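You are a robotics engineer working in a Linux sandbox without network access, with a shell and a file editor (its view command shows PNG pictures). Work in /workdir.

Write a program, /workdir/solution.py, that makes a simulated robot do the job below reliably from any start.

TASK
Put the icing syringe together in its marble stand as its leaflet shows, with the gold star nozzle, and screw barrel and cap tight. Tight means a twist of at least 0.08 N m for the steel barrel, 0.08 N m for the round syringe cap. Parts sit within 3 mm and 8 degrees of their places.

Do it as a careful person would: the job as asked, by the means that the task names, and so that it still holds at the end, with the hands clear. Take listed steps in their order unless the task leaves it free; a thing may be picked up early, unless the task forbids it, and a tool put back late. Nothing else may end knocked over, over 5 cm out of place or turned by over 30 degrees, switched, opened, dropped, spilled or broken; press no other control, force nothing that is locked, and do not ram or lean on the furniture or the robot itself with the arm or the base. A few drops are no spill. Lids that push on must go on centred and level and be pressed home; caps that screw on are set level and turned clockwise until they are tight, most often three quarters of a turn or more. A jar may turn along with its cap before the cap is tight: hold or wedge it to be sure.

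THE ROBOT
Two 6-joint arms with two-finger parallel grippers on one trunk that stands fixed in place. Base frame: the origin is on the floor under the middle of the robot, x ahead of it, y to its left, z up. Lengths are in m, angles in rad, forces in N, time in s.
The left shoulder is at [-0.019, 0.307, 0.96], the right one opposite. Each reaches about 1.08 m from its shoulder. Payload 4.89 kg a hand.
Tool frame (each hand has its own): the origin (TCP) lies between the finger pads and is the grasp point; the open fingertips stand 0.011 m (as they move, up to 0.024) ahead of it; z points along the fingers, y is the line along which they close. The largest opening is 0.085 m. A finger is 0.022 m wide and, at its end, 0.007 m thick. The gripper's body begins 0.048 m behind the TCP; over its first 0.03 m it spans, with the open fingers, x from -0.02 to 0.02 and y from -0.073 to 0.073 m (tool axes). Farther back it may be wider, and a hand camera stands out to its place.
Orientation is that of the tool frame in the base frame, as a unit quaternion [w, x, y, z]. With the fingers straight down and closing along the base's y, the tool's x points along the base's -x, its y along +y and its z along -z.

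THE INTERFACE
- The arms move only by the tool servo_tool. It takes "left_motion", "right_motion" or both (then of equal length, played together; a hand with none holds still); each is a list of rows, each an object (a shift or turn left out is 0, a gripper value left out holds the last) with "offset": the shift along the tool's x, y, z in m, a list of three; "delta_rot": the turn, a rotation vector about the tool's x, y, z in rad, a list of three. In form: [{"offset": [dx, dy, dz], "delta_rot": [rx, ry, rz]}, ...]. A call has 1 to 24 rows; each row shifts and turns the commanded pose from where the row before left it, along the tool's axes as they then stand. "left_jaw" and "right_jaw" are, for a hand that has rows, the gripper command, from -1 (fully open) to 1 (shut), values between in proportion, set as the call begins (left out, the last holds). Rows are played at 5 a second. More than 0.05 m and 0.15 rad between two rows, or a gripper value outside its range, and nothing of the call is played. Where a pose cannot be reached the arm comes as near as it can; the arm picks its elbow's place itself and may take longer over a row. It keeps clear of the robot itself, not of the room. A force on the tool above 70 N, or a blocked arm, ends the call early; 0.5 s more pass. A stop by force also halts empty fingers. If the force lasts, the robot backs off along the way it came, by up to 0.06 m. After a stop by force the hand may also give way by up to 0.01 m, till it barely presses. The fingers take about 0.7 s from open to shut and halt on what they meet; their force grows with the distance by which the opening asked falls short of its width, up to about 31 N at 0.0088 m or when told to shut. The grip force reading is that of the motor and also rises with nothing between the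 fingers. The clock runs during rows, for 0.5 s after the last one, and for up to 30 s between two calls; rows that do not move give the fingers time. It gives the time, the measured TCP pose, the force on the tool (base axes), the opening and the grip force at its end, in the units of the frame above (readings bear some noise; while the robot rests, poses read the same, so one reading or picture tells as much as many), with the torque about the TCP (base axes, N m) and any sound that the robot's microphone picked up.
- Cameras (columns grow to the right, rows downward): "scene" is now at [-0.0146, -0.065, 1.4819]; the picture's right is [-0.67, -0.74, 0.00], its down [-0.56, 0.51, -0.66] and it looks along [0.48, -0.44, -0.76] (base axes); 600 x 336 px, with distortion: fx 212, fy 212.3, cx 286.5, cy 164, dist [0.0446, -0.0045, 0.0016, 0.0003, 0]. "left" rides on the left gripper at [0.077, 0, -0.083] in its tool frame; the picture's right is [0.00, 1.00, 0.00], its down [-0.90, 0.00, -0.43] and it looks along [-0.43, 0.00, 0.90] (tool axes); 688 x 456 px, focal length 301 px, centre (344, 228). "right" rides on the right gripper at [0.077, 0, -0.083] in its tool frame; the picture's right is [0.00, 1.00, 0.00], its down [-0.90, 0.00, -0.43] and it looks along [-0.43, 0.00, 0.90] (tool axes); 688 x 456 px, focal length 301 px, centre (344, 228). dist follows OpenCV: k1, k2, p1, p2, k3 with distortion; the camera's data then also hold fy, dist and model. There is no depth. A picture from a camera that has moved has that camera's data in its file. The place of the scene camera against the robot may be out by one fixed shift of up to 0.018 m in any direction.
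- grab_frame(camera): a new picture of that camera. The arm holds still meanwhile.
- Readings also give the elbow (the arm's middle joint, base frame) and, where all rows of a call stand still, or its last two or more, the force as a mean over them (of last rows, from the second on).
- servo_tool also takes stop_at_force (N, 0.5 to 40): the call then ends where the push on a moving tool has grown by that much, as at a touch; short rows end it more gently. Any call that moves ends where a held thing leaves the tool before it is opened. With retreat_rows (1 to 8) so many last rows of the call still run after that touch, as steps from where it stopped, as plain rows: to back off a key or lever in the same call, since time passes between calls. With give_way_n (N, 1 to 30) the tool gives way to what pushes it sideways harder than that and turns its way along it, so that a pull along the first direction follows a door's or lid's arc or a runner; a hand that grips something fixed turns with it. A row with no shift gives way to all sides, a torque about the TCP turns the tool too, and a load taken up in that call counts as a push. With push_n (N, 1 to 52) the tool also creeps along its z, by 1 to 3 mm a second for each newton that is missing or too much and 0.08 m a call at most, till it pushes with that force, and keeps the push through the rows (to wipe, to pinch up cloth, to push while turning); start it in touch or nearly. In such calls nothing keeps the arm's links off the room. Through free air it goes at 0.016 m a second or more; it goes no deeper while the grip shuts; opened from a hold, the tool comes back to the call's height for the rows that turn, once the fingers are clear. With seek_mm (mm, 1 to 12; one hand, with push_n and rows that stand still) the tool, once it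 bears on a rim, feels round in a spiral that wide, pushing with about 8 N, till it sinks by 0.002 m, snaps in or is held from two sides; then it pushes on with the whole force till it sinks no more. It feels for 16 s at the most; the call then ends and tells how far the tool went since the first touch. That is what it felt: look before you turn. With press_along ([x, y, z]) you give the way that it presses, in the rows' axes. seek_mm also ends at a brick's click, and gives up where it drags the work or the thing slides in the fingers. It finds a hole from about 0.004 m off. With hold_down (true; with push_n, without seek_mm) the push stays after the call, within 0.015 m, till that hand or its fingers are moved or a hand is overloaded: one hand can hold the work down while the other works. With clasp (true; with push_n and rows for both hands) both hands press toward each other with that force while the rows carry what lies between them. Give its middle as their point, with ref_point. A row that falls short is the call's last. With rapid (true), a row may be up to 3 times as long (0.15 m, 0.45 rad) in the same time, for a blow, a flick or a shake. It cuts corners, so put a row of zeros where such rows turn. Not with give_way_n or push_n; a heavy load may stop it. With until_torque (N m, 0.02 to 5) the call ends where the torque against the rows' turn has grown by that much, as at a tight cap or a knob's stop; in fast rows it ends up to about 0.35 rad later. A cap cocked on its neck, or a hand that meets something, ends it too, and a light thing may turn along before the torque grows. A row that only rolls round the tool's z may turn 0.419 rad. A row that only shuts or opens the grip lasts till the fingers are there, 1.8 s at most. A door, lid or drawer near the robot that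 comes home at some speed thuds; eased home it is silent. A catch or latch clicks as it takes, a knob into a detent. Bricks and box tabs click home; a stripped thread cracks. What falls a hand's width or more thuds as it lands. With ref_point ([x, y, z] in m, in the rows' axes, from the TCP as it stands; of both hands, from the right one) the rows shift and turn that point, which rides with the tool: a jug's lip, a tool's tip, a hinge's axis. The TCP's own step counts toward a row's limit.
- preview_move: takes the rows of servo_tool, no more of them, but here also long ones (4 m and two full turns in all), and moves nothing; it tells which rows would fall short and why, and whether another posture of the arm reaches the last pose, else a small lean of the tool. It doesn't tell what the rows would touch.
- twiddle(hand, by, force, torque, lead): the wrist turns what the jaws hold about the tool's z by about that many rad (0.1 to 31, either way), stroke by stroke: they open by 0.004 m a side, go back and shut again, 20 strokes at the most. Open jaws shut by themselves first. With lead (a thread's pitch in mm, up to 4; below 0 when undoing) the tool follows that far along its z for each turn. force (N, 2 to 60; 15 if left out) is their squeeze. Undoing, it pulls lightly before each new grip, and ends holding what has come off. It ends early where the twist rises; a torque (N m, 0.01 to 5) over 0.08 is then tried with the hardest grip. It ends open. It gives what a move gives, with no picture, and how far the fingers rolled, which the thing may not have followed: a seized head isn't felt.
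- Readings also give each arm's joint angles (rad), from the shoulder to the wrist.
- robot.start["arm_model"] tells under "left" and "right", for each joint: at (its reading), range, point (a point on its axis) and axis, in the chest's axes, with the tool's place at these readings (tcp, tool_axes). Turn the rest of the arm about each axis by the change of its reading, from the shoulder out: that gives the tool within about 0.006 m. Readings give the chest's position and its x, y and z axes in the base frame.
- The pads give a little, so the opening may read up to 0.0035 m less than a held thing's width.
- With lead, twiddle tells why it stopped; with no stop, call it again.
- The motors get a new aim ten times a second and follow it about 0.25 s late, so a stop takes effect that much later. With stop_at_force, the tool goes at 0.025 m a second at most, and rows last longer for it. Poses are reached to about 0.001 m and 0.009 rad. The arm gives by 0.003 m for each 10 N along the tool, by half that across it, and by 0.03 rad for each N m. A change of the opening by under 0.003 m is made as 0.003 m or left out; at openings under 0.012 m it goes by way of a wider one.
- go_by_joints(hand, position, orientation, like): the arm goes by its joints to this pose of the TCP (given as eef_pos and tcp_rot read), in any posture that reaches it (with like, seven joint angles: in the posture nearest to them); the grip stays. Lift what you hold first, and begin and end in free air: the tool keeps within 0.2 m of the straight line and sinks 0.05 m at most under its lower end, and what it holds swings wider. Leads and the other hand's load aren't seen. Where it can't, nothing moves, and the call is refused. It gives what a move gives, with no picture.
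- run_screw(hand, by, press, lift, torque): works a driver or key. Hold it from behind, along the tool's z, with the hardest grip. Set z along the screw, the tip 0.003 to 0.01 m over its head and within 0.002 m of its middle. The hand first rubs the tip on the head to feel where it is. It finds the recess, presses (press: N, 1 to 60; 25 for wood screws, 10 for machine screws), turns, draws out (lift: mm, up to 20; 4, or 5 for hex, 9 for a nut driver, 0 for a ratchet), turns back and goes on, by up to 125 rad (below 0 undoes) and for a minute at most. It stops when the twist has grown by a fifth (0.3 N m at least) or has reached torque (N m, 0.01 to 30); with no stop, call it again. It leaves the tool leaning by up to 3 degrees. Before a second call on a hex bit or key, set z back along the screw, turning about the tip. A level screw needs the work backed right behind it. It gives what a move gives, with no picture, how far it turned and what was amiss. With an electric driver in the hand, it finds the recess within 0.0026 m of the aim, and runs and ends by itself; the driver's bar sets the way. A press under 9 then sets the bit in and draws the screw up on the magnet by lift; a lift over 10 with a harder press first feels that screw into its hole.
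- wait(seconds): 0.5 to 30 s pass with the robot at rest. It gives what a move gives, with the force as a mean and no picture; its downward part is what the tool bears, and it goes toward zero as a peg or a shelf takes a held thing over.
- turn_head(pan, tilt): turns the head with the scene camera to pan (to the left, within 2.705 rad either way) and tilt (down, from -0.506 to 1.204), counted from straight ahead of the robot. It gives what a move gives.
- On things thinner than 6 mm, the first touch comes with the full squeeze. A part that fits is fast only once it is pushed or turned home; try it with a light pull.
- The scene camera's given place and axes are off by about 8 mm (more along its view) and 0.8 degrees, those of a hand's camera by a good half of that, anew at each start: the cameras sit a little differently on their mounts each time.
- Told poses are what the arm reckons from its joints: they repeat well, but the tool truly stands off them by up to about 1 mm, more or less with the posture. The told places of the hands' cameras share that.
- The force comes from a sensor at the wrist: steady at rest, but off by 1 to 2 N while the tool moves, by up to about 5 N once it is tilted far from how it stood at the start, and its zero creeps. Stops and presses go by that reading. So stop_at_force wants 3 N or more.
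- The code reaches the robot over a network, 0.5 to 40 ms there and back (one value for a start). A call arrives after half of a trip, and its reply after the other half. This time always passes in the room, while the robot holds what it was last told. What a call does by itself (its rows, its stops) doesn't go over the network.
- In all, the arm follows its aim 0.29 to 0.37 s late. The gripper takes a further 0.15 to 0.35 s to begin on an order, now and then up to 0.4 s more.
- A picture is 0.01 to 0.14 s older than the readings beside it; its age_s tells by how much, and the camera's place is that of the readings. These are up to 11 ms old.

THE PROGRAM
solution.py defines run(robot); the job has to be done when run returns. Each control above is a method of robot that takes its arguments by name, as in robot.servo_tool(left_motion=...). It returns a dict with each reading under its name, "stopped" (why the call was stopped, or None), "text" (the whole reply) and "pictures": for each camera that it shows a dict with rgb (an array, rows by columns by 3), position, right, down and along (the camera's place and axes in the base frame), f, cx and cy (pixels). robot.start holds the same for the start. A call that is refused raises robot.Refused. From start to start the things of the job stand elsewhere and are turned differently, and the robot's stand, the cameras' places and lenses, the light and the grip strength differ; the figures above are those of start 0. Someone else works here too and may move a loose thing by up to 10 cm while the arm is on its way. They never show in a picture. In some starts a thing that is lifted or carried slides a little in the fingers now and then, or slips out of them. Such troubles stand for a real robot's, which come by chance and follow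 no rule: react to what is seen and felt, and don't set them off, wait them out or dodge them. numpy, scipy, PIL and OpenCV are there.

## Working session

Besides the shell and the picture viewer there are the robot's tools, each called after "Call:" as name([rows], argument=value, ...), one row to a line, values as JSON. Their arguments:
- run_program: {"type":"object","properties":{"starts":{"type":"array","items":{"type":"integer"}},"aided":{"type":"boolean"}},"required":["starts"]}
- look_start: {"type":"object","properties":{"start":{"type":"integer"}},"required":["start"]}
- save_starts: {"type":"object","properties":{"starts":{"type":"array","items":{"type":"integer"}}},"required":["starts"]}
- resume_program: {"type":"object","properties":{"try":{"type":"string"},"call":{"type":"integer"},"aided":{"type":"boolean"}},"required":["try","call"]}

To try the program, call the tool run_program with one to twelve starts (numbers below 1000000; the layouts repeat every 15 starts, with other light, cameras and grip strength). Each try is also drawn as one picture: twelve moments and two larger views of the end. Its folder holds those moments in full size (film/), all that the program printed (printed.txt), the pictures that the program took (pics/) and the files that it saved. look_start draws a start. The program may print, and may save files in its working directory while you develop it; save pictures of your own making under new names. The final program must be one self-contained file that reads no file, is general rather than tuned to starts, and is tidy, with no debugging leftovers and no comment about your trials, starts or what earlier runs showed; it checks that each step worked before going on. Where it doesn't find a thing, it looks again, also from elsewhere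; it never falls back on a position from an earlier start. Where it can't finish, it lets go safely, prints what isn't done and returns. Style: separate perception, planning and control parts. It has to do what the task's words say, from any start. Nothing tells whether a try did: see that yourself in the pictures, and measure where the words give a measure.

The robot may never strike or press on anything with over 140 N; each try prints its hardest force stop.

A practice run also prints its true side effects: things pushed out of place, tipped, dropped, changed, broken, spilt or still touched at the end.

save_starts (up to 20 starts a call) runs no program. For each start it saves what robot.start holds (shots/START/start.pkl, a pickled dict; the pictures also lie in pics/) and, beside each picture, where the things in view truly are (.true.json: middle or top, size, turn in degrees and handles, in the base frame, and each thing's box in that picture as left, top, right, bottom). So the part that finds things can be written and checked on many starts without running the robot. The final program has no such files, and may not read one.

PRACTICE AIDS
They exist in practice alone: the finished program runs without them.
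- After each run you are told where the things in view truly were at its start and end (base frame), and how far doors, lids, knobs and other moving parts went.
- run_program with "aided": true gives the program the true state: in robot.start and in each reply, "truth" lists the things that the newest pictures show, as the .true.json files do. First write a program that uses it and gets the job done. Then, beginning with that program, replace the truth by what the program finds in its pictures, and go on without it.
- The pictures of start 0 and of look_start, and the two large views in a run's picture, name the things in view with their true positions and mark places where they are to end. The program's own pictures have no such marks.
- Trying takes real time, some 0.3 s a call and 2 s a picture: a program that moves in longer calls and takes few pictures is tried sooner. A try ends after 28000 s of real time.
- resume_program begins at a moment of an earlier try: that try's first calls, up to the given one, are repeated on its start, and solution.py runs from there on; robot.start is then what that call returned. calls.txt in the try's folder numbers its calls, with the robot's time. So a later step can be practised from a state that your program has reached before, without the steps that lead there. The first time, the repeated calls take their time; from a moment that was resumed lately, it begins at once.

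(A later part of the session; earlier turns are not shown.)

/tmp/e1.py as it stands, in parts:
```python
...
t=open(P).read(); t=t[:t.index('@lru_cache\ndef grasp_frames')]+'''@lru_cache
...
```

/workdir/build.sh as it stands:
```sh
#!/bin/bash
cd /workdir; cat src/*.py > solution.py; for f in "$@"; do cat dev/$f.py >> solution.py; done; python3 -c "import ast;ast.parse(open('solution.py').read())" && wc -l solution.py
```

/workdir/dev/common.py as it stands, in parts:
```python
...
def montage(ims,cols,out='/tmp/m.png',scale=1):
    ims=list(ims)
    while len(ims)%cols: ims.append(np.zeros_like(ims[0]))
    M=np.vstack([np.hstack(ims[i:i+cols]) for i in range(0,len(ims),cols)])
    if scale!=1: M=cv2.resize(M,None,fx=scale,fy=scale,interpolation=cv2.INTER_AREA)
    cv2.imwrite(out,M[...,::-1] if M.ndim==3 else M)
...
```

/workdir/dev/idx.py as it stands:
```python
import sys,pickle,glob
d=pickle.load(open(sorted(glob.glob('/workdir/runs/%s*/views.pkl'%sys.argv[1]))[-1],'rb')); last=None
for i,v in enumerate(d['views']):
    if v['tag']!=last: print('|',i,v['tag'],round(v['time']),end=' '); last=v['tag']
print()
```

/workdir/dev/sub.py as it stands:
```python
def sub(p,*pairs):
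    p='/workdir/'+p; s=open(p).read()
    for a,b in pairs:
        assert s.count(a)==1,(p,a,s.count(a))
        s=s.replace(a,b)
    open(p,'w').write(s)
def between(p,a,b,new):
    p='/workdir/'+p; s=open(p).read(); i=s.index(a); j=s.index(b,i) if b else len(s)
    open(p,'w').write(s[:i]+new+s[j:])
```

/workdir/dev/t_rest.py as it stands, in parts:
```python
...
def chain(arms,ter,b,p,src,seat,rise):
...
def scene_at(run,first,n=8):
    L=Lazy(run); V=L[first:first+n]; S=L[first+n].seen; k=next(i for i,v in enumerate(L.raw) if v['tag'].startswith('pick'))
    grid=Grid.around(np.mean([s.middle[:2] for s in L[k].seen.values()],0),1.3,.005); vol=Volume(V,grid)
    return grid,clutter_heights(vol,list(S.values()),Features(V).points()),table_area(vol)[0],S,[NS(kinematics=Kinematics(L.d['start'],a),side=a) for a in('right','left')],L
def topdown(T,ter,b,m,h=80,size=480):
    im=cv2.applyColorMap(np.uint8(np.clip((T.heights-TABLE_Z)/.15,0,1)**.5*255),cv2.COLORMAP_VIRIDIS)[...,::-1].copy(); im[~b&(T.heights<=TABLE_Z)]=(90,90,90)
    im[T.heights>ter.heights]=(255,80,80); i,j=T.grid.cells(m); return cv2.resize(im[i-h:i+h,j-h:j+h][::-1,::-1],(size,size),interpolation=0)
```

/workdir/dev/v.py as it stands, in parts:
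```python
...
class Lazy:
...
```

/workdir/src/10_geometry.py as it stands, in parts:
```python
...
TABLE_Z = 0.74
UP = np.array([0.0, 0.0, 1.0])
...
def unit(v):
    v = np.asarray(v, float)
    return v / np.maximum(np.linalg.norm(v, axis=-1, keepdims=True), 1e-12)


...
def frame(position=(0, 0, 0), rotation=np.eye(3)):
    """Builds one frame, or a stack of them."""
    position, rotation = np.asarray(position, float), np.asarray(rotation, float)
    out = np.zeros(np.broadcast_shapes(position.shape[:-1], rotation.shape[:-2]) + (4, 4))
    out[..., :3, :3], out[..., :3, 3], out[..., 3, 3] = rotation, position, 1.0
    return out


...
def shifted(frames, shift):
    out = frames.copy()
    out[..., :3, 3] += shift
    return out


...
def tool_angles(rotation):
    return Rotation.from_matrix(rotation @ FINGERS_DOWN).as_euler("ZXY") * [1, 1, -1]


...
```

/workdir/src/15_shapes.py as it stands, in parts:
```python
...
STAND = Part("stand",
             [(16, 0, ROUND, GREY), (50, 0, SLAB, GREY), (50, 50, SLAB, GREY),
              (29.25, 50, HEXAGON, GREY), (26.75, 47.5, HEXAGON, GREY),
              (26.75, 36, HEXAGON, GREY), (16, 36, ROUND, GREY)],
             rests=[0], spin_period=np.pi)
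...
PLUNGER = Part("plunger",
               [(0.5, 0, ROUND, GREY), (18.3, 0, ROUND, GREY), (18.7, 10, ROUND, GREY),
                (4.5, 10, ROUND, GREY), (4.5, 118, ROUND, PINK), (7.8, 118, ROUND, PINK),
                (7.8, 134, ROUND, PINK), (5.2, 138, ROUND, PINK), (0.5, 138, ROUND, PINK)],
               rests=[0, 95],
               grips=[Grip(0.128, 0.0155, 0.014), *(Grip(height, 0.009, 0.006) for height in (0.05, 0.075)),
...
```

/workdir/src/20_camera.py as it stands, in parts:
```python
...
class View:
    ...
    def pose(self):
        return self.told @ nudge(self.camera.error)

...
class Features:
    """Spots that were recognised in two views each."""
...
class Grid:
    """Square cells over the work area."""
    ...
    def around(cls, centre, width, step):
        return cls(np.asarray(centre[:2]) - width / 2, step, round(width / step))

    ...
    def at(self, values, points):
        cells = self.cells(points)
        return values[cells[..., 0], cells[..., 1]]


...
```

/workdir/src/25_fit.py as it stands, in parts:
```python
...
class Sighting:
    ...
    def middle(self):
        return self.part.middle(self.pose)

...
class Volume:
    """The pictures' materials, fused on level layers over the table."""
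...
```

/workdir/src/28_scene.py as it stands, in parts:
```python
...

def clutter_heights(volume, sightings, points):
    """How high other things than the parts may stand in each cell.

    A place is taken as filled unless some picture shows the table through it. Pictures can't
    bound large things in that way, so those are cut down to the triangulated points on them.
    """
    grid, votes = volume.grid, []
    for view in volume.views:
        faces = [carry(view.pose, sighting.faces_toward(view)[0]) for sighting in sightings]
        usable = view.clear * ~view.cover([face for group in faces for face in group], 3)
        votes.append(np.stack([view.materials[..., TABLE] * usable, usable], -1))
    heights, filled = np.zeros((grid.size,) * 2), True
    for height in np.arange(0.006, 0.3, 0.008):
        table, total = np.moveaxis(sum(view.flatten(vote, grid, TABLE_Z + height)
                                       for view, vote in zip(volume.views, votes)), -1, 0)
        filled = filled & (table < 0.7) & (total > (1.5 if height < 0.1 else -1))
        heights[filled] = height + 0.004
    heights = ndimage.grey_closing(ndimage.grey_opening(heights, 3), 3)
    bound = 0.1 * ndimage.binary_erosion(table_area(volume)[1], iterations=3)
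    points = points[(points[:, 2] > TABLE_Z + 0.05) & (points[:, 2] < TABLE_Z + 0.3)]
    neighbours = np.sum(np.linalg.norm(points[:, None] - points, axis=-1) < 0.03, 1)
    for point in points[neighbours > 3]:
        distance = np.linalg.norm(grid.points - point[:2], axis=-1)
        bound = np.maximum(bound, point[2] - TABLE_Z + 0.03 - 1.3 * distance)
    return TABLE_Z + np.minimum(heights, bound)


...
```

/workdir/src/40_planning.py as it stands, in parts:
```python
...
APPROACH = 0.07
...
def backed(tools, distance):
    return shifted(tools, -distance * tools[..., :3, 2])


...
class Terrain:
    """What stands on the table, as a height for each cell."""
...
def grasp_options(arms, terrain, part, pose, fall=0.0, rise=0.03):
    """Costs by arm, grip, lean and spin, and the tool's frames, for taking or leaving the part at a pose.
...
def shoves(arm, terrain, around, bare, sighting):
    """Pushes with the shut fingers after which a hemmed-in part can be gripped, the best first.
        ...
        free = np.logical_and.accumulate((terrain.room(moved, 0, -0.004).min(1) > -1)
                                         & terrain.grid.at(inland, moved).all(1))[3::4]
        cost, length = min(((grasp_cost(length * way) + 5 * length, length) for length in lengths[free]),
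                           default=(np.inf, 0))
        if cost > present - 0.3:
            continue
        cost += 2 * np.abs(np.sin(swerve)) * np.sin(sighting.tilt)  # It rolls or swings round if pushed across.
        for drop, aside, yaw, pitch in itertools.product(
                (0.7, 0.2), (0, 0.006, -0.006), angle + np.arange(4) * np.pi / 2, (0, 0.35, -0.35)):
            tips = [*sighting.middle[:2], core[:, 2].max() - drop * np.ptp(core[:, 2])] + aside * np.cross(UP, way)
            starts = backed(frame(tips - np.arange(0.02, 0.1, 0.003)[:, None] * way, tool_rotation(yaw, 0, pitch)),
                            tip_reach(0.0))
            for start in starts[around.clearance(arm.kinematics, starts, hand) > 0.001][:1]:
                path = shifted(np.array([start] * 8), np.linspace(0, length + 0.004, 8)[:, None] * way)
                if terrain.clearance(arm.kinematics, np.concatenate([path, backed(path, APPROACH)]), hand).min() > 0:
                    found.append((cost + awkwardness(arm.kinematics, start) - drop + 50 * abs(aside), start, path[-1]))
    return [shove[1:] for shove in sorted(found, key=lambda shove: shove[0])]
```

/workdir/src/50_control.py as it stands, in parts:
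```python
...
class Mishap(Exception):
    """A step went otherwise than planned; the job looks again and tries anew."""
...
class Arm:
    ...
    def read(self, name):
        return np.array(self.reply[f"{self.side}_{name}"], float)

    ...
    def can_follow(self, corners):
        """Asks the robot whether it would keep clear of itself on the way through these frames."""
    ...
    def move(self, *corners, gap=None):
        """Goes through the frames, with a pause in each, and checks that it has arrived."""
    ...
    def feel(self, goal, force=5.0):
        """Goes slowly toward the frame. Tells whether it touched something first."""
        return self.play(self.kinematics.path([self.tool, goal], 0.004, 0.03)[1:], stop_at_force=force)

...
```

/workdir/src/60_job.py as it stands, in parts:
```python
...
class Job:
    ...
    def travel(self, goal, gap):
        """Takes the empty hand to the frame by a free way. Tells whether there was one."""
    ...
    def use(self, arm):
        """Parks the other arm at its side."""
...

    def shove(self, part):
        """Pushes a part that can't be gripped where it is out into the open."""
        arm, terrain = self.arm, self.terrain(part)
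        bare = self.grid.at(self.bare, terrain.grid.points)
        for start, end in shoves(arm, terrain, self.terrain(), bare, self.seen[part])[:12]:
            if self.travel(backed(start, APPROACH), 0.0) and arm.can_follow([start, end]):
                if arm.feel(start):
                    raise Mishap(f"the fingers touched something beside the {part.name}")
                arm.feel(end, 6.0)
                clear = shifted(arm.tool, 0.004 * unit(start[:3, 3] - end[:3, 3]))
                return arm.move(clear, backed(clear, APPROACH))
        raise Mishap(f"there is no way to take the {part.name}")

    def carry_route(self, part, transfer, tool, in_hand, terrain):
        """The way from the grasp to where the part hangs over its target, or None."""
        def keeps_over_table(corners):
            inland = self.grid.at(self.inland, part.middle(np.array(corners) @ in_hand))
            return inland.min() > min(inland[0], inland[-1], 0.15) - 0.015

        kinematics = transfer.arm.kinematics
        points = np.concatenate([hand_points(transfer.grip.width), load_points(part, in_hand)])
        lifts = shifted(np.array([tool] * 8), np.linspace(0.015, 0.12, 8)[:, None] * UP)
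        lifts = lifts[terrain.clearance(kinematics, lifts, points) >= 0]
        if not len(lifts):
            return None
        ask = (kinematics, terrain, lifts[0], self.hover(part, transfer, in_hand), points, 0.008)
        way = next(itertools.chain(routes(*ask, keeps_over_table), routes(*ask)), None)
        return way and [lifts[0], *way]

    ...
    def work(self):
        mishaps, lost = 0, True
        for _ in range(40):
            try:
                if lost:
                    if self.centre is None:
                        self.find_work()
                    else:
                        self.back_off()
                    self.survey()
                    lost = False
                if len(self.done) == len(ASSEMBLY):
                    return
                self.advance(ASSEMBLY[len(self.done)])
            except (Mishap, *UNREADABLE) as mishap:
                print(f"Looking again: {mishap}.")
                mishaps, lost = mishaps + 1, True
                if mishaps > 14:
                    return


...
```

```bash
cd /workdir && cat > /tmp/t.py <<'EOF'
import sys; sys.argv=['x','-']
exec(open('dev/t_rest.py').read())
L=Lazy('020_start49'); print(len(L),[i for i in range(64,90) if np.allclose(L.raw[i]['tool'],L.raw[64]['tool'],atol=.08)])
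grid,H,bare,S,arms,L=scene_at('020_start49',64,8)
p=PLUNGER; ter=Terrain(grid,H,[s for q,s in S.items() if q is not p]); T=Terrain(grid,H,S.values()); b=grid.at(bare,ter.grid.points)
print(S[p].pose[:3,3],S[p].pose[:3,2])
for a in arms:
    c,_=grasp_options([a],ter,p,S[p].pose); print(a.side,c.min((0,2,3)),len(shoves(a,ter,T,b,S[p])))
    flat=Terrain(grid,np.full_like(H,TABLE_Z),[]); c,t=grasp_options([a],flat,p,S[p].pose); print('  flat',c.min((0,2,3)).round(1),[np.degrees(tool_angles(t[g][np.unravel_index(c[0,g].argmin(),c[0,g].shape)][:3,:3])).round().tolist() for g in range(5) if np.isfinite(c[0,g].min())])
montage([topdown(T,ter,b,S[p].middle,100,600)],1)
EOF
python3 /tmp/t.py
```

```text
139 [64]
[0.92935737 0.05760924 0.75950106] [ 0.74954212 -0.65619372 -0.0871574 ]
right [inf inf inf inf inf] 0
  flat [inf inf inf inf 1.8] [[49.0, 5.0, 30.0]]
left [inf inf inf inf inf] 0
  flat [inf 0.8 inf inf inf] [[-41.0, 0.0, 25.0]]
```

View /tmp/m.png

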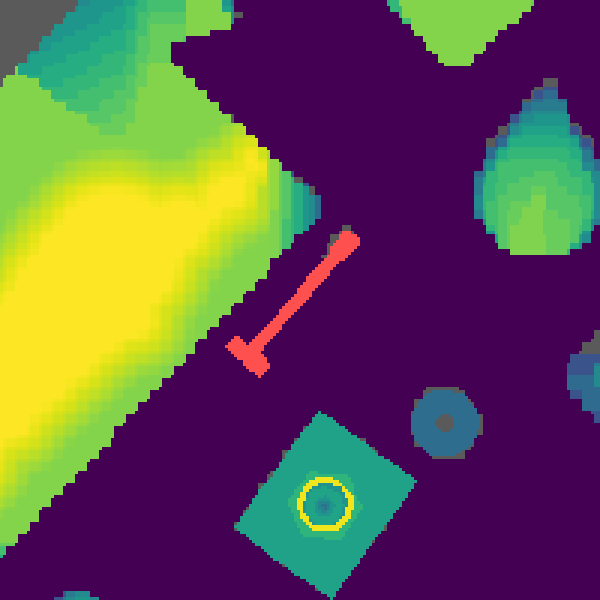

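```bash
cd /workdir && cat > /tmp/e.py <<'EOF'
exec(open('dev/sub.py').read())
sub('src/28_scene.py',
("def clutter_heights(",'''def sheet_heights(grid, points):
    """The heights of leaning sheets, such as leaflets, on which many of the points lie; elsewhere infinite."""
    heights, random = np.full((grid.size,) * 2, np.inf), np.random.default_rng(0)
    while len(points) >= 50:
        first, second, third = points[random.integers(len(points), size=(3, 400))]
        normals = unit(np.cross(second - first, third - first))
        fits = np.abs(normals @ points.T - np.sum(normals * first, 1)[:, None]) < 0.003
        fits &= np.abs(np.abs(normals[:, 2:]) - 0.55) < 0.3
        on = fits[fits.sum(1).argmax()]
        if on.sum() < 50:
            break
        sheet, points = points[on], points[~on]
        *slope, level = np.linalg.lstsq(np.column_stack([sheet[:, :2], np.ones(len(sheet))]), sheet[:, 2], rcond=None)[0]
        across, plane = unit([slope[1], -slope[0]]), grid.points @ slope + level
        left, right = np.percentile(sheet[:, :2] @ across, [3, 97]) + [-0.03, 0.03]
        under = (np.abs(grid.points @ across - (left + right) / 2) < (right - left) / 2) & (plane > TABLE_Z - 0.012)
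        heights[under] = np.minimum(heights, plane + 0.015)[under]
    return heights


def clutter_heights('''),
("""    points = points[(points[:, 2] > TABLE_Z + 0.05) & (points[:, 2] < TABLE_Z + 0.3)]
""","""    points = points[(points[:, 2] > TABLE_Z + 0.01) & (points[:, 2] < TABLE_Z + 0.3)]
"""),
("    for point in points[neighbours > 3]:","    for point in points[(neighbours > 3) & (points[:, 2] > TABLE_Z + 0.05)]:"),
("    return TABLE_Z + np.minimum(heights, bound)","    return np.minimum(TABLE_Z + np.minimum(heights, bound), sheet_heights(grid, points[neighbours > 3]))"))
EOF
python3 /tmp/e.py; ./build.sh debug stress; cat > /tmp/t.py <<'EOF'
import sys; sys.argv=['x','-']
exec(open('dev/t_rest.py').read())
ims=[]
for run in '019_start45 019_start46 019_start47 019_start48 020_start49 019_start50 020_start51 020_start52 020_start53 020_start54 016_start40 016_start41 016_start42 016_start43 016_start44'.split():
    L=Lazy(run); idx=[i for i,v in enumerate(L.raw) if v['tag'].startswith('survey')][:8]; V=[L[i] for i in idx if L.raw[i]['tool'][2,3]>1.0]
    k=next(i for i,v in enumerate(L.raw) if v['tag'].startswith('pick')); S=L[k].seen
    grid=Grid.around(np.mean([s.middle[:2] for s in S.values()],0),1.3,.005); vol=Volume(V,grid); pts=Features(V).points()
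    H=clutter_heights(vol,list(S.values()),pts); o=sheet_heights; sheet_heights=lambda g,p:np.inf; H0=clutter_heights(vol,list(S.values()),pts); sheet_heights=o
    im=cv2.applyColorMap(np.uint8(np.clip((H-TABLE_Z)/.27,0,1)*255),cv2.COLORMAP_VIRIDIS)[...,::-1].copy(); im[H0>H+.01,0]=220; im[H<=TABLE_Z]=(70,70,70)
    ims.append(cv2.resize(im[60:230,45:215][::-1,::-1],(255,255),interpolation=0))
montage(ims,5)
EOF
python3 /tmp/t.py
```

```text
1937 solution.py
```

View /tmp/m.png

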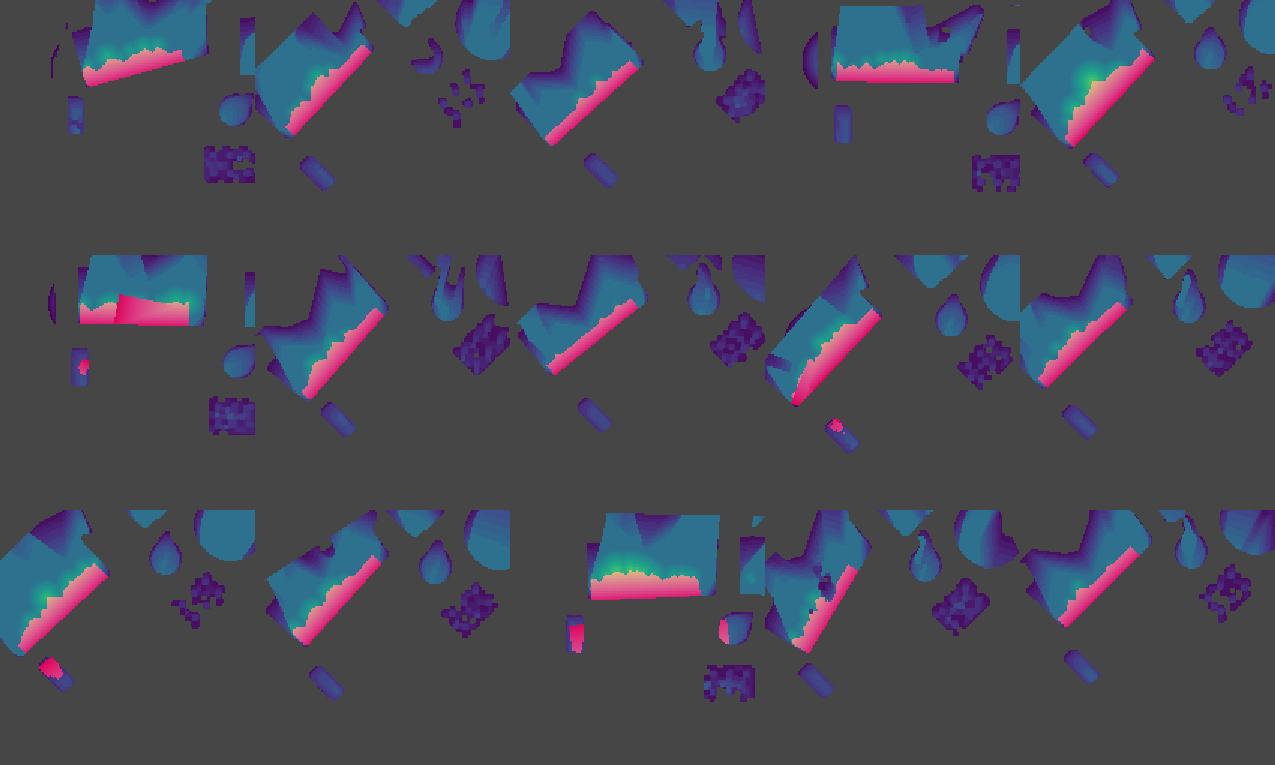

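```bash
cd /workdir && cat > /tmp/e.py <<'EOF'
exec(open('dev/sub.py').read())
between('src/28_scene.py',"def sheet_heights(","def clutter_heights(",'''def leaflet_heights(grid, points):
    """How high the leaning sheet on which most of the points lie stands over each cell; NaN beside it."""
    nothing = np.full((grid.size,) * 2, np.nan)
    if len(points) < 60:
        return nothing
    first, second, third = points[np.random.default_rng(0).integers(len(points), size=(3, 400))]
    normals = unit(np.cross(second - first, third - first))
    fits = np.abs(normals @ points.T - np.sum(normals * first, 1)[:, None]) < 0.003
    fits &= np.abs(np.abs(normals[:, 2:]) - 0.55) < 0.2
    sheet = points[fits[fits.sum(1).argmax()]]
    if len(sheet) < 60:
        return nothing
    *slope, level = np.linalg.lstsq(np.column_stack([sheet[:, :2], np.ones(len(sheet))]), sheet[:, 2], rcond=None)[0]
    across, heights = unit([slope[1], -slope[0]]), grid.points @ slope + level - TABLE_Z + 0.015
    left, right = np.percentile(sheet[:, :2] @ across, [3, 97]) + [-0.04, 0.04]
    under = (grid.points @ across > left) & (grid.points @ across < right) & (heights > 0.003) & (heights < 0.3)
    return np.where(under, heights, nothing)


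''')
sub('src/28_scene.py',
("    return np.minimum(TABLE_Z + np.minimum(heights, bound), sheet_heights(grid, points[neighbours > 3]))",
 "    leaflet = leaflet_heights(grid, points[neighbours > 3])\n    return TABLE_Z + np.minimum(heights, np.where(np.isnan(leaflet), bound, leaflet))"))
EOF
python3 /tmp/e.py; ./build.sh debug stress; sed -i 's/o=sheet_heights; sheet_heights=lambda g,p:np.inf;/o=leaflet_heights; leaflet_heights=lambda g,p:np.nan;/; s/sheet_heights=o/leaflet_heights=o/' /tmp/t.py; python3 /tmp/t.py
```

```text
1937 solution.py
```

View /tmp/m.png

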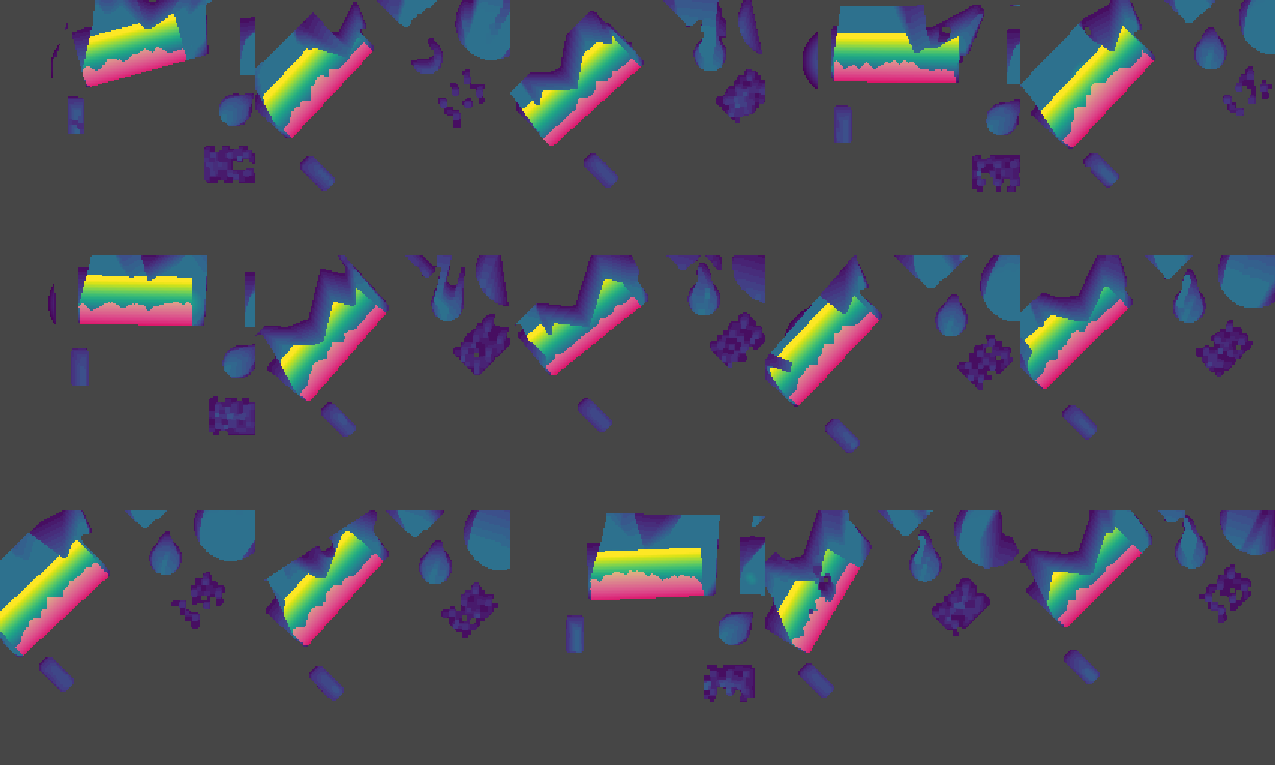

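```bash
cd /workdir && cat > /tmp/e.py <<'EOF'
exec(open('dev/sub.py').read())
sub('src/28_scene.py',
("    leaflet = leaflet_heights(grid, points[neighbours > 3])\n    return TABLE_Z + np.minimum(heights, np.where(np.isnan(leaflet), bound, leaflet))",
 "    heights, leaflet = np.minimum(heights, bound), leaflet_heights(grid, points[neighbours > 3])\n    return TABLE_Z + np.where(leaflet > np.where(heights > 0, 0, 0.03), leaflet, heights)"),
("stands over each cell; NaN beside it.","stands over each cell."),
("nothing = np.full((grid.size,) * 2, np.nan)","nothing = np.zeros((grid.size,) * 2)"))
sub('src/40_planning.py',("angle + np.arange(4) * np.pi / 2, (0, 0.35, -0.35)):","angle + np.arange(4) * np.pi / 2, (0, 0.35, -0.35, 0.7)):"))
EOF
python3 /tmp/e.py; ./build.sh debug stress; cat > /tmp/t.py <<'EOF'
import sys; sys.argv=['x','-']
exec(open('dev/t_rest.py').read())
grid,H,bare,S,arms,L=scene_at('020_start49',64,8)
p=PLUNGER; ter=Terrain(grid,H,[s for q,s in S.items() if q is not p]); T=Terrain(grid,H,S.values()); b=grid.at(bare,ter.grid.points)
for a in arms:
    c,_=grasp_options([a],ter,p,S[p].pose); print(a.side,c.min((0,2,3)),len(shoves(a,ter,T,b,S[p])))
print(chain(arms,ter,b,p,S[p].pose,S[STAND].pose@frame(p.seat*UP),.106))
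EOF
python3 /tmp/t.py; cat dev/t_bulk.py
```

```text
1937 solution.py
right [inf inf inf inf inf] 6
left [inf inf inf inf inf] 0
NONE
import sys; _r=sys.argv[1:]; sys.argv=['x','-']
exec(open('/workdir/dev/t_rest.py').read())
rs=np.random.default_rng(int(_r[0])); FAILS=[]
for run in _r[1:]:
    grid,H,bare,S,arms=scene(run); print(run)
    for p in ASSEMBLY:
        oth=[s for q,s in S.items() if q is not p]; ter=Terrain(grid,H,oth); seat=S[STAND].pose@frame(p.seat*UP); b=grid.at(bare,ter.grid.points)
        rise=max(s.pose[2,3]+q.length for q,s in S.items() if q is STAND or q in ASSEMBLY[:ASSEMBLY.index(p)])+.012-seat[2,3]; t0=time.time(); o=[]
        for tilt in p.rests:
          for lo,hi in ((0,.003),(.003,1)):
            if tilt==0 and lo: continue
            q=freepose(ter,b,p,tilt,S[STAND].middle,lo,hi); r=''; q0=q
            for k in range(3):
                c=chain(arms,ter,b,p,q,seat,rise)
                if c!='NONE': break
                sh=next((x for a in arms for x in shoves(a,ter,Terrain(grid,H,oth+[Sighting(p,q)]),b,Sighting(p,q))),None)
                if sh is None: break
                d=sh[1][:3,3]-sh[0][:3,3]; q=shifted(q,d-.004*unit(d)); r+='S%d/'%(np.linalg.norm(d)*1000)
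            if 'NONE' in c:
                T=Terrain(grid,H,oth+[Sighting(p,q)]); im=cv2.applyColorMap(np.uint8(np.clip((T.heights-TABLE_Z)/.15,0,1)**.5*255),cv2.COLORMAP_VIRIDIS)[...,::-1].copy(); im[~b&(T.heights<=TABLE_Z)]=(90,90,90)
                im[T.heights>ter.heights]=(255,80,80); i,j=T.grid.cells(p.middle(q)); im=cv2.resize(im[i-70:i+70,j-70:j+70][::-1,::-1],(280,280),interpolation=0)
                cv2.putText(im,run[-2:]+p.name[-3:]+str(tilt)+r,(3,14),0,.5,(255,255,255),1); FAILS.append((im,run,p.name,q))
                montage([f[0] for f in FAILS],5,'/tmp/f%s.png'%_r[0]); pickle.dump([f[1:] for f in FAILS],open('/tmp/f%s.pkl'%_r[0],'wb'))
            o.append('t%d%s:%s'%(tilt,'' if lo else 'h',r+(str(c.count('/')+1)+c[c.index('g'):][:2] if 'NONE' not in c and c!='LOOP' else c+str(np.round(p.middle(q0)[:2],2)))))
        print('  ',p.name[-6:],*o,'%.0fs'%(time.time()-t0),flush=True)
        S[p]=Sighting(p,shifted(seat,-p.thread*UP))
```

```bash
cd /workdir && cat > /tmp/e.py <<'EOF'
exec(open('dev/sub.py').read())
between('src/60_job.py',"    def shove(","    def carry_route(",'''    def shove(self, part):
        """Pushes a part that can't be gripped where it is out into the open, or changes arms for that."""
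        terrain = self.terrain(part)
        bare = self.grid.at(self.bare, terrain.grid.points)
        for arm in sorted(self.arms, key=lambda arm: arm is not self.arm):
            for start, end in shoves(arm, terrain, self.terrain(), bare, self.seen[part])[:12]:
                if arm is not self.arm:
                    return self.use(arm)
                if self.travel(backed(start, APPROACH), 0.0) and arm.can_follow([start, end]):
                    if arm.feel(start):
                        raise Mishap(f"the fingers touched something beside the {part.name}")
                    arm.feel(end, 6.0)
                    clear = shifted(arm.tool, 0.004 * unit(start[:3, 3] - end[:3, 3]))
                    return arm.move(clear, backed(clear, APPROACH))
        raise Mishap(f"there is no way to take the {part.name}")

''')
sub('src/60_job.py',
("""        mishaps, lost = 0, True
""","""        mishaps, lost = [], True
"""),
("""                mishaps, lost = mishaps + 1, True
                if mishaps > 14:
                    return
""","""                mishaps, lost = [*mishaps, str(mishap)], True
                if len(mishaps) > 14 or mishaps.count(str(mishap)) > 5:
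                    return
"""))
EOF
python3 /tmp/e.py; ./build.sh debug stress
```

```text
1940 solution.py
```

Call:
run_program(starts=[49,55,56,57,58,59], aided=true)

```text
start 49: the program ran to its end; ended at 835 s after 494 calls; force stops 0; side effects: syringe cap on the floor; picture: runs/021_start49/film.png
truly, at the start (base frame, m): marble syringe stand middle [0.81, -0.008, 0.765], turned -36.0 degrees; six-sided collar middle [0.617, 0.063, 0.754], turned -87.0 degrees; star nozzle middle [0.774, 0.154, 0.759], turned -35.0 degrees; plunger middle [0.884, 0.07, 0.809], turned -75.0 degrees; steel barrel middle [0.547, -0.027, 0.762], turned 106.0 degrees; round syringe cap middle [0.877, -0.108, 0.749], turned 112.0 degrees; plain nozzle middle [0.704, 0.194, 0.767], turned -45.0 degrees; nozzle block middle [0.682, 0.173, 0.758], turned -45.0 degrees; icing syringe leaflet middle [0.97, 0.205, 0.873], turned -43.0 degrees; hulled strawberry middle [0.874, -0.287, 0.761], turned -45.0 degrees
truly, at the end (base frame, m): marble syringe stand middle [0.809, -0.008, 0.765], turned -36.0 degrees; six-sided collar middle [0.809, -0.009, 0.79], turned -98.0 degrees; star nozzle middle [0.81, -0.009, 0.771], turned -44.0 degrees; plunger middle [0.81, -0.01, 0.86], turned -13.0 degrees; steel barrel middle [0.809, -0.009, 0.833], turned -34.0 degrees; round syringe cap middle [0.145, -0.851, 0.01], turned 102.0 degrees; small red velvet cake middle [1.064, -0.187, 0.787], turned -45.0 degrees; hulled strawberry middle [0.916, -0.245, 0.761], turned 165.0 degrees; icing syringe leaflet middle [0.97, 0.205, 0.873], turned -43.0 degrees; hulled strawberry middle [0.955, -0.283, 0.761], turned -125.0 degrees; hulled strawberry middle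 [0.874, -0.287, 0.761], turned -45.0 degrees; strawberry plate middle [0.933, -0.304, 0.744], turned -45.0 degrees; hulled strawberry middle [0.912, -0.325, 0.761], turned 25.0 degrees; hulled strawberry middle [0.993, -0.321, 0.761], turned -55.0 degrees; hulled strawberry middle [0.95, -0.363, 0.761], turned 95.0 degrees; plain nozzle middle [0.704, 0.194, 0.767], turned -45.0 degrees
Looking again: forced drop of the collar.
Looking again: forced drop of the barrel.
Looking again: forced drop of the plunger.
Looking again: the plunger is no longer where it was.
Looking again: forced drop of the cap.
Giving up: the cap can't be found.
Not done: cap.

start 55: the program ran to its end; ended at 431 s after 282 calls; force stops 0; side effects: none; picture: runs/021_start55/film.png
truly, at the start (base frame, m): marble syringe stand middle [0.785, -0.047, 0.765], turned 132.0 degrees; six-sided collar middle [0.533, -0.041, 0.754], turned 76.0 degrees; star nozzle middle [0.626, -0.1, 0.759], turned -89.0 degrees; plunger middle [0.611, -0.006, 0.809], turned 141.0 degrees; steel barrel middle [0.746, -0.229, 0.762], turned 56.0 degrees; round syringe cap middle [0.889, -0.144, 0.749], turned -16.0 degrees; plain nozzle middle [0.668, 0.159, 0.767], turned -45.0 degrees; nozzle block middle [0.647, 0.138, 0.758], turned -45.0 degrees; hulled strawberry middle [0.839, -0.322, 0.761], turned -45.0 degrees; hulled strawberry middle [0.877, -0.36, 0.761], turned 25.0 degrees; hulled strawberry middle [0.881, -0.28, 0.761], turned 165.0 degrees; strawberry plate middle [0.898, -0.339, 0.744], turned -45.0 degrees; hulled strawberry middle [0.919, -0.318, 0.761], turned -125.0 degrees; hulled strawberry middle [0.915, -0.398, 0.761], turned 95.0 degrees; hulled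 strawberry middle [0.958, -0.356, 0.761], turned -55.0 degrees; icing syringe leaflet middle [0.913, 0.176, 0.873], turned -47.0 degrees
truly, at the end (base frame, m): marble syringe stand middle [0.785, -0.047, 0.765], turned 132.0 degrees; six-sided collar middle [0.785, -0.046, 0.79], turned 73.0 degrees; star nozzle middle [0.781, -0.04, 0.799], turned -125.0 degrees; plunger middle [0.611, -0.006, 0.809], turned 141.0 degrees; steel barrel middle [0.746, -0.229, 0.762], turned 56.0 degrees; round syringe cap middle [0.889, -0.144, 0.749], turned -16.0 degrees; hulled strawberry middle [0.881, -0.28, 0.761], turned 165.0 degrees; icing syringe leaflet middle [0.913, 0.176, 0.873], turned -47.0 degrees; plain nozzle middle [0.668, 0.159, 0.767], turned -45.0 degrees; hulled strawberry middle [0.839, -0.322, 0.761], turned -45.0 degrees; nozzle block middle [0.647, 0.138, 0.758], turned -45.0 degrees; small red velvet cake middle [1.029, -0.222, 0.787], turned -45.0 degrees; hulled strawberry middle [0.919, -0.318, 0.761], turned -125.0 degrees; hulled strawberry middle [0.877, -0.36, 0.761], turned 25.0 degrees; strawberry plate middle [0.898, -0.339, 0.744], turned -45.0 degrees; hulled strawberry middle [0.958, -0.356, 0.761], turned -55.0 degrees
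Looking again: forced drop of the collar.
Looking again: forced drop of the star nozzle.
Looking again: there is no way to take the star nozzle.
Looking again: there is no way to take the star nozzle.
Looking again: there is no way to take the star nozzle.
Looking again: there is no way to take the star nozzle.
Looking again: there is no way to take the star nozzle.
Looking again: there is no way to take the star nozzle.
Not done: star nozzle, barrel, plunger, cap.

start 56: the program ran to its end; ended at 748 s after 387 calls; force stops 0; side effects: none; picture: runs/021_start56/film.png
truly, at the start (base frame, m): marble syringe stand middle [0.746, -0.052, 0.765], turned 66.0 degrees; six-sided collar middle [0.558, 0.01, 0.754], turned 45.0 degrees; star nozzle middle [0.622, -0.093, 0.759], turned -22.0 degrees; plunger middle [0.885, -0.016, 0.809], turned -95.0 degrees; steel barrel middle [0.849, -0.213, 0.762], turned -25.0 degrees; round syringe cap middle [0.918, -0.114, 0.749], turned -54.0 degrees; plain nozzle middle [0.704, 0.124, 0.767], turned -45.0 degrees; nozzle block middle [0.682, 0.103, 0.758], turned -45.0 degrees
truly, at the end (base frame, m): marble syringe stand middle [0.746, -0.052, 0.765], turned 66.0 degrees; six-sided collar middle [0.746, -0.052, 0.79], turned 63.0 degrees; star nozzle middle [0.746, -0.053, 0.771], turned -36.0 degrees; plunger middle [0.747, -0.053, 0.86], turned -112.0 degrees; steel barrel middle [0.746, -0.052, 0.833], turned -26.0 degrees; round syringe cap middle [0.746, -0.052, 0.881], turned 129.0 degrees; plain nozzle middle [0.704, 0.124, 0.767], turned -45.0 degrees; nozzle block middle [0.682, 0.103, 0.758], turned -45.0 degrees; icing syringe leaflet middle [1.023, 0.106, 0.873],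 turned -42.0 degrees; hulled strawberry middle [0.917, -0.315, 0.761], turned 165.0 degrees; hulled strawberry middle [0.874, -0.357, 0.761], turned -45.0 degrees
Looking again: there is no way to take the barrel.
Looking again: forced drop of the plunger.
Looking again: forced drop of the cap.
The syringe is assembled; barrel and cap are tight.

start 57: the program ran to its end; ended at 832 s after 471 calls; force stops 0; side effects: none; picture: runs/021_start57/film.png
truly, at the start (base frame, m): marble syringe stand middle [0.629, -0.519, 0.765], turned -155.0 degrees; six-sided collar middle [0.637, -0.4, 0.754], turned -89.0 degrees; star nozzle middle [0.514, -0.348, 0.759], turned -157.0 degrees; plunger middle [0.68, -0.668, 0.809], turned -174.0 degrees; steel barrel middle [0.469, -0.497, 0.762], turned 109.0 degrees; round syringe cap middle [0.505, -0.663, 0.749], turned 129.0 degrees; hulled strawberry middle [0.465, -0.771, 0.761], turned -90.0 degrees; plain nozzle middle [0.685, -0.31, 0.767], turned -90.0 degrees; nozzle block middle [0.655, -0.31, 0.758], turned -90.0 degrees; hulled strawberry middle [0.525, -0.771, 0.761], turned 120.0 degrees
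truly, at the end (base frame, m): marble syringe stand middle [0.629, -0.519, 0.765], turned -156.0 degrees; six-sided collar middle [0.629, -0.519, 0.79], turned 21.0 degrees; star nozzle middle [0.629, -0.519, 0.771], turned 129.0 degrees; plunger middle [0.63, -0.519, 0.86], turned -175.0 degrees; steel barrel middle [0.629, -0.519, 0.833], turned -46.0 degrees; round syringe cap middle [0.629, -0.519, 0.881], turned -174.0 degrees; icing syringe leaflet middle [0.874, -0.563, 0.873], turned -87.0 degrees; plain nozzle middle [0.685, -0.31, 0.767], turned -90.0 degrees; nozzle block middle [0.655, -0.31, 0.758], turned -90.0 degrees; hulled strawberry middle [0.525, -0.771, 0.761], turned 120.0 degrees; small red velvet cake middle [0.67, -0.835, 0.787], turned -90.0 degrees; hulled strawberry middle [0.465, -0.771, 0.761], turned -90.0 degrees; hulled strawberry middle [0.525, -0.825, 0.761], turned -170.0 degrees
Looking again: forced drop of the collar.
Looking again: the star nozzle slipped out of the fingers.
Looking again: the star nozzle slipped out of the fingers.
Looking again: forced drop of the cap.
The syringe is assembled; barrel and cap are tight.

start 58: the program ran to its end; ended at 741 s after 426 calls; force stops 0; side effects: none; picture: runs/021_start58/film.png
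truly, at the start (base frame, m): marble syringe stand middle [0.863, -0.164, 0.765], turned 41.0 degrees; six-sided collar middle [0.518, -0.04, 0.754], turned 89.0 degrees; star nozzle middle [0.627, -0.041, 0.759], turned -17.0 degrees; plunger middle [0.725, -0.288, 0.809], turned 74.0 degrees; steel barrel middle [0.725, -0.125, 0.762], turned -167.0 degrees; round syringe cap middle [0.655, -0.219, 0.749], turned 152.0 degrees; plain nozzle middle [0.633, 0.124, 0.767], turned -45.0 degrees; nozzle block middle [0.612, 0.103, 0.758], turned -45.0 degrees; hulled strawberry middle [0.803, -0.357, 0.761], turned -45.0 degrees; hulled strawberry middle [0.846, -0.315, 0.761], turned 165.0 degrees; hulled strawberry middle [0.842, -0.396, 0.761], turned 25.0 degrees; strawberry plate middle [0.863, -0.374, 0.744], turned -45.0 degrees; hulled strawberry middle [0.884, -0.353, 0.761], turned -125.0 degrees; hulled strawberry middle [0.88, -0.434, 0.761], turned 95.0 degrees; icing syringe leaflet middle [0.931, 0.107, 0.873], turned -31.0 degrees
truly, at the end (base frame, m): marble syringe stand middle [0.863, -0.164, 0.765], turned 41.0 degrees; six-sided collar middle [0.863, -0.164, 0.79], turned 38.0 degrees; star nozzle middle [0.862, -0.163, 0.771], turned 177.0 degrees; plunger middle [0.862, -0.164, 0.86], turned 77.0 degrees; steel barrel middle [0.863, -0.164, 0.833], turned 76.0 degrees; round syringe cap middle [0.863, -0.164, 0.881], turned 8.0 degrees; hulled strawberry middle [0.846, -0.315, 0.761], turned 165.0 degrees; small red velvet cake middle [0.994, -0.258, 0.787], turned -45.0 degrees; hulled strawberry middle [0.803, -0.357, 0.761], turned -45.0 degrees; hulled strawberry middle [0.884, -0.353, 0.761], turned -125.0 degrees; hulled strawberry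 middle [0.842, -0.396, 0.761], turned 25.0 degrees; strawberry plate middle [0.863, -0.374, 0.744], turned -45.0 degrees; icing syringe leaflet middle [0.931, 0.107, 0.873], turned -31.0 degrees; hulled strawberry middle [0.922, -0.391, 0.761], turned -55.0 degrees; hulled strawberry middle [0.88, -0.434, 0.761], turned 95.0 degrees; plain nozzle middle [0.633, 0.124, 0.767], turned -45.0 degrees
Looking again: forced drop of the collar.
Looking again: forced drop of the star nozzle.
Looking again: forced drop of the barrel.
Looking again: forced drop of the cap.
The syringe is assembled; barrel and cap are tight.

start 59: the program ran to its end; ended at 315 s after 214 calls; force stops 0; side effects: syringe nozzle on the floor; picture: runs/021_start59/film.png
truly, at the start (base frame, m): marble syringe stand middle [0.763, 0.063, 0.765], turned -4.0 degrees; six-sided collar middle [0.541, 0.054, 0.754], turned -113.0 degrees; star nozzle middle [0.66, -0.096, 0.759], turned -178.0 degrees; plunger middle [0.593, 0.0, 0.809], turned -30.0 degrees; steel barrel middle [0.967, -0.068, 0.762], turned -60.0 degrees; round syringe cap middle [0.747, -0.193, 0.749], turned 83.0 degrees; plain nozzle middle [0.704, 0.194, 0.767], turned -45.0 degrees; nozzle block middle [0.682, 0.173, 0.758], turned -45.0 degrees; icing syringe leaflet middle [1.029, 0.153, 0.873], turned -45.0 degrees
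truly, at the end (base frame, m): marble syringe stand middle [0.763, 0.063, 0.765], turned -4.0 degrees; six-sided collar middle [0.762, 0.063, 0.79], turned -124.0 degrees; star nozzle middle [0.606, -0.394, 0.011], turned -107.0 degrees; plunger middle [0.593, 0.0, 0.809], turned -30.0 degrees; steel barrel middle [0.967, -0.068, 0.762], turned -60.0 degrees; round syringe cap middle [0.747, -0.193, 0.749], turned 83.0 degrees; icing syringe leaflet middle [1.029, 0.153, 0.873], turned -45.0 degrees; small red velvet cake middle [1.064, -0.187, 0.787], turned -45.0 degrees; hulled strawberry middle [0.916, -0.245, 0.761], turned 165.0 degrees; hulled strawberry middle [0.955, -0.283, 0.761], turned -125.0 degrees; hulled strawberry middle [0.874, -0.287, 0.761], turned -45.0 degrees; strawberry plate middle [0.933, -0.304, 0.744], turned -45.0 degrees; hulled strawberry middle [0.912, -0.325, 0.761], turned 25.0 degrees; plain nozzle middle [0.704, 0.194, 0.767], turned -45.0 degrees; hulled strawberry middle [0.993, -0.321, 0.761], turned -55.0 degrees; nozzle block middle [0.682, 0.173, 0.758], turned -45.0 degrees
Looking again: forced drop of the collar.
Looking again: forced drop of the star nozzle.
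Giving up: the star nozzle can't be found.
Not done: star nozzle, barrel, plunger, cap.
```

```bash
cd /workdir && for s in 49 55 56 57 59; do echo "== $s"; grep -E "MISHAP|DROP|SHOVED|closer|no way" runs/021_start$s/log.txt | grep -v "forced drop of the collar\|DROP collar" | cut -c1-150 | sed 's/forced drop of the//' | head -8; done; awk '$1>100 && $1<330' runs/021_start57/log.txt | grep -E "nozzle" | cut -c1-170
```

```text
== 49
 139.6 closer collar 0.82 t0 [-0.6, -0.6, -0.1] 0
 243.0 FORCED DROP barrel u 0.35 [600.7, -17.6, 885.9]
 243.0 MISHAP in transfer barrel  barrel TRUE [0.608, 0.027, 0.762] 90
 480.6 FORCED DROP plunger u 0.52 [878.5, 68.4, 1038.4]
 480.6 MISHAP in transfer plunger  plunger TRUE [0.958, -0.067, 0.754] 95
 566.2 MISHAP in pick plunger the plunger is no longer where it was TRUE [0.654, -0.068, 0.754] 95
 703.0 FORCED DROP cap u 0.70 [780.1, -72.8, 950.4]
 703.0 MISHAP in transfer cap  cap TRUE [0.145, -0.851, 0.01] 180
== 55
 184.2 FORCED DROP star nozzle u 0.88 [774.5, -48.8, 879.6]
 184.2 MISHAP in transfer star nozzle  star nozzle TRUE [0.781, -0.04, 0.799] 180
 214.4 MISHAP in shove star nozzle there is no way to take the star nozzle TRUE [0.781, -0.04, 0.799] 180
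 256.3 MISHAP in shove star nozzle there is no way to take the star nozzle TRUE [0.781, -0.04, 0.799] 180
 293.7 MISHAP in shove star nozzle there is no way to take the star nozzle TRUE [0.781, -0.04, 0.799] 180
 359.6 closer star nozzle 0.63 t177 [0.8, 1.3, 0.7] 180
 359.6 MISHAP in shove star nozzle there is no way to take the star nozzle TRUE [0.781, -0.04, 0.799] 180
 393.5 MISHAP in shove star nozzle there is no way to take the star nozzle TRUE [0.781, -0.04, 0.799] 180
== 56
 136.6 MISHAP in shove barrel there is no way to take the barrel TRUE [0.849, -0.213, 0.762] 90
 387.6 FORCED DROP plunger u 0.99 [735.6, -56.3, 1039.8]
 387.6 MISHAP in transfer plunger  plunger TRUE [0.85, -0.013, 0.754] 95
 539.6 FORCED DROP cap u 0.49 [914.5, -111.2, 979.5]
 539.6 MISHAP in transfer cap  cap TRUE [0.917, -0.112, 0.749] 0
== 57
 147.5 closer collar 0.77 t0 [-0.8, 0.2, -0.2] 0
 192.5 MISHAP in transfer star nozzle the star nozzle slipped out of the fingers TRUE [0.511, -0.351, 0.76] 4
 250.5 MISHAP in transfer star nozzle the star nozzle slipped out of the fingers TRUE [0.522, -0.282, 0.761] 172
 627.1 FORCED DROP cap u 0.67 [659.6, -589.7, 939.0]
 627.1 MISHAP in transfer cap  cap TRUE [0.664, -0.592, 0.749] 0
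== 59
 174.6 FORCED DROP star nozzle u 0.41 [673.2, -75.2, 879.1]
 174.6 MISHAP in transfer star nozzle  star nozzle TRUE [0.606, -0.391, 0.011] 71
 184.0 TRANSFER star nozzle right g0 final [1.3, -0.0, -0.0] [-5.7, -0.0, 0.0]
 184.0 track star nozzle pick sta 0.42 [-1.1, 0.5, 0.5] at [512.9, -347.5]
 188.3 track star nozzle pick sta 0.48 [-1.1, 0.5, 0.5] at [512.9, -347.5]
 190.5 grip star nozzle g 30.0 F [0.7, 1.0, -0.4] tw 0.011
 190.5 inhand star nozzle 0.80 d [-1.8, -0.1, 3.5] rot [0.0, -0.0, -0.0] true [-1.1, -0.8, -0.5]
 192.5 MISHAP in transfer star nozzle the star nozzle slipped out of the fingers TRUE [0.511, -0.351, 0.76] 4
 224.4 inseat star nozzle 8 0.00 off [-2.6, 0.1, 0.8] tilt 0.00 err [113.3, -170.0, 13.3] 0
 242.4 TRANSFER star nozzle right g0 final [4.3, -0.0, 0.0] [-5.5, -0.0, 0.0]
 242.4 track star nozzle pick sta 0.43 [-0.9, 0.1, 0.5] at [511.1, -348.9]
 246.8 track star nozzle pick sta 0.54 [-0.7, 0.1, 0.5] at [511.3, -348.9]
 248.5 grip star nozzle g 29.3 F [0.7, 0.2, 0.0] tw 0.010
 248.5 inhand star nozzle 0.74 d [-1.7, -0.1, 3.5] rot [0.0, 0.0, 0.0] true [-0.7, -0.8, -0.5]
 250.5 MISHAP in transfer star nozzle the star nozzle slipped out of the fingers TRUE [0.522, -0.282, 0.761] 172
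 282.6 inseat star nozzle 8 0.00 off [-1.5, -2.8, -1.9] tilt 0.00 err [103.4, -242.9, 10.6] 180
 300.5 TRANSFER star nozzle right g3 to t105 [81.2, 0.0, -45.0] [45.0, 0.0, 30.0]
 300.5 track star nozzle pick sta 0.57 [-1.2, -0.4, 0.5] at [521.8, -279.4]
 304.9 track star nozzle pick sta 0.51 [-1.5, 0.1, 0.5] at [521.5, -278.9]
 306.6 grip star nozzle g 30.0 F [0.1, 2.8, 0.0] tw -0.007
 306.6 inhand star nozzle 0.79 d [3.6, -0.4, -4.7] rot [0.0, -0.0, 0.0] true [0.2, -1.0, -0.5]
 312.4 inhand star nozzle 0.56 d [-4.3, 0.3, 5.8] rot [-0.0, 0.0, -0.0] true [-4.0, -0.2, 4.6]
 312.4 inhand star nozzle 0.56 d [-4.3, 0.3, 5.8] rot [-0.0, 0.0, -0.0] true [-4.0, -0.2, 4.6]
```

```bash
cd /workdir && awk '$1>115 && $1<215' runs/021_start56/log.txt | grep -E "TRANSFER|PREVIEW|no way|gleam|barrel dir|MISHAP" | cut -c1-150 | uniq -f1 -c | head -20; python3 dev/idx.py 021_start57 | cut -c1-600;  python3 dev/idx.py 021_start56 | cut -c1-400
```

```text
      1  136.6 gleam end 1 0.03
      1  136.6 barrel dir 0.94
      1  136.6 MISHAP in shove barrel there is no way to take the barrel TRUE [0.849, -0.213, 0.762] 90
      1  201.3 gleam end 1 0.02
      1  210.1 gleam end 0 0.53
      1  210.1 barrel dir 1.00
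| 0 find_work  7 | 1 survey  13 | 11 pick collar 64 | 14 survey  91 | 22 look_closer collar 138 | 25 pick collar 151 | 28 transfer collar 160 | 29 inspect collar 175 | 31 pick star nozzle 184 | 34 survey  206 | 42 pick star nozzle 242 | 45 survey  264 | 53 pick star nozzle 300 | 56 transfer star nozzle 312 | 57 survey  331 | 65 pick star nozzle 366 | 68 transfer star nozzle 380 | 69 inspect star nozzle 395 | 71 read_barrel  408 | 73 pick barrel 428 | 76 transfer barrel 446 | 77 inspect barrel 462 | 79 screw barrel 477 | 80 inspect barrel 563 | 82 pick plunger 572 | 85 transfer plunger 584 | 86
| 0 find_work  5 | 1 survey  10 | 11 pick collar 56 | 14 transfer collar 67 | 15 inspect collar 81 | 17 pick star nozzle 94 | 20 transfer star nozzle 104 | 21 inspect star nozzle 118 | 23 read_barrel  137 | 24 survey  149 | 32 read_barrel  201 | 34 pick barrel 219 | 37 transfer barrel 232 | 38 inspect barrel 250 | 40 screw barrel 270 | 41 inspect barrel 360 | 43 pick plunger 373 | 46 survey  396 |
```

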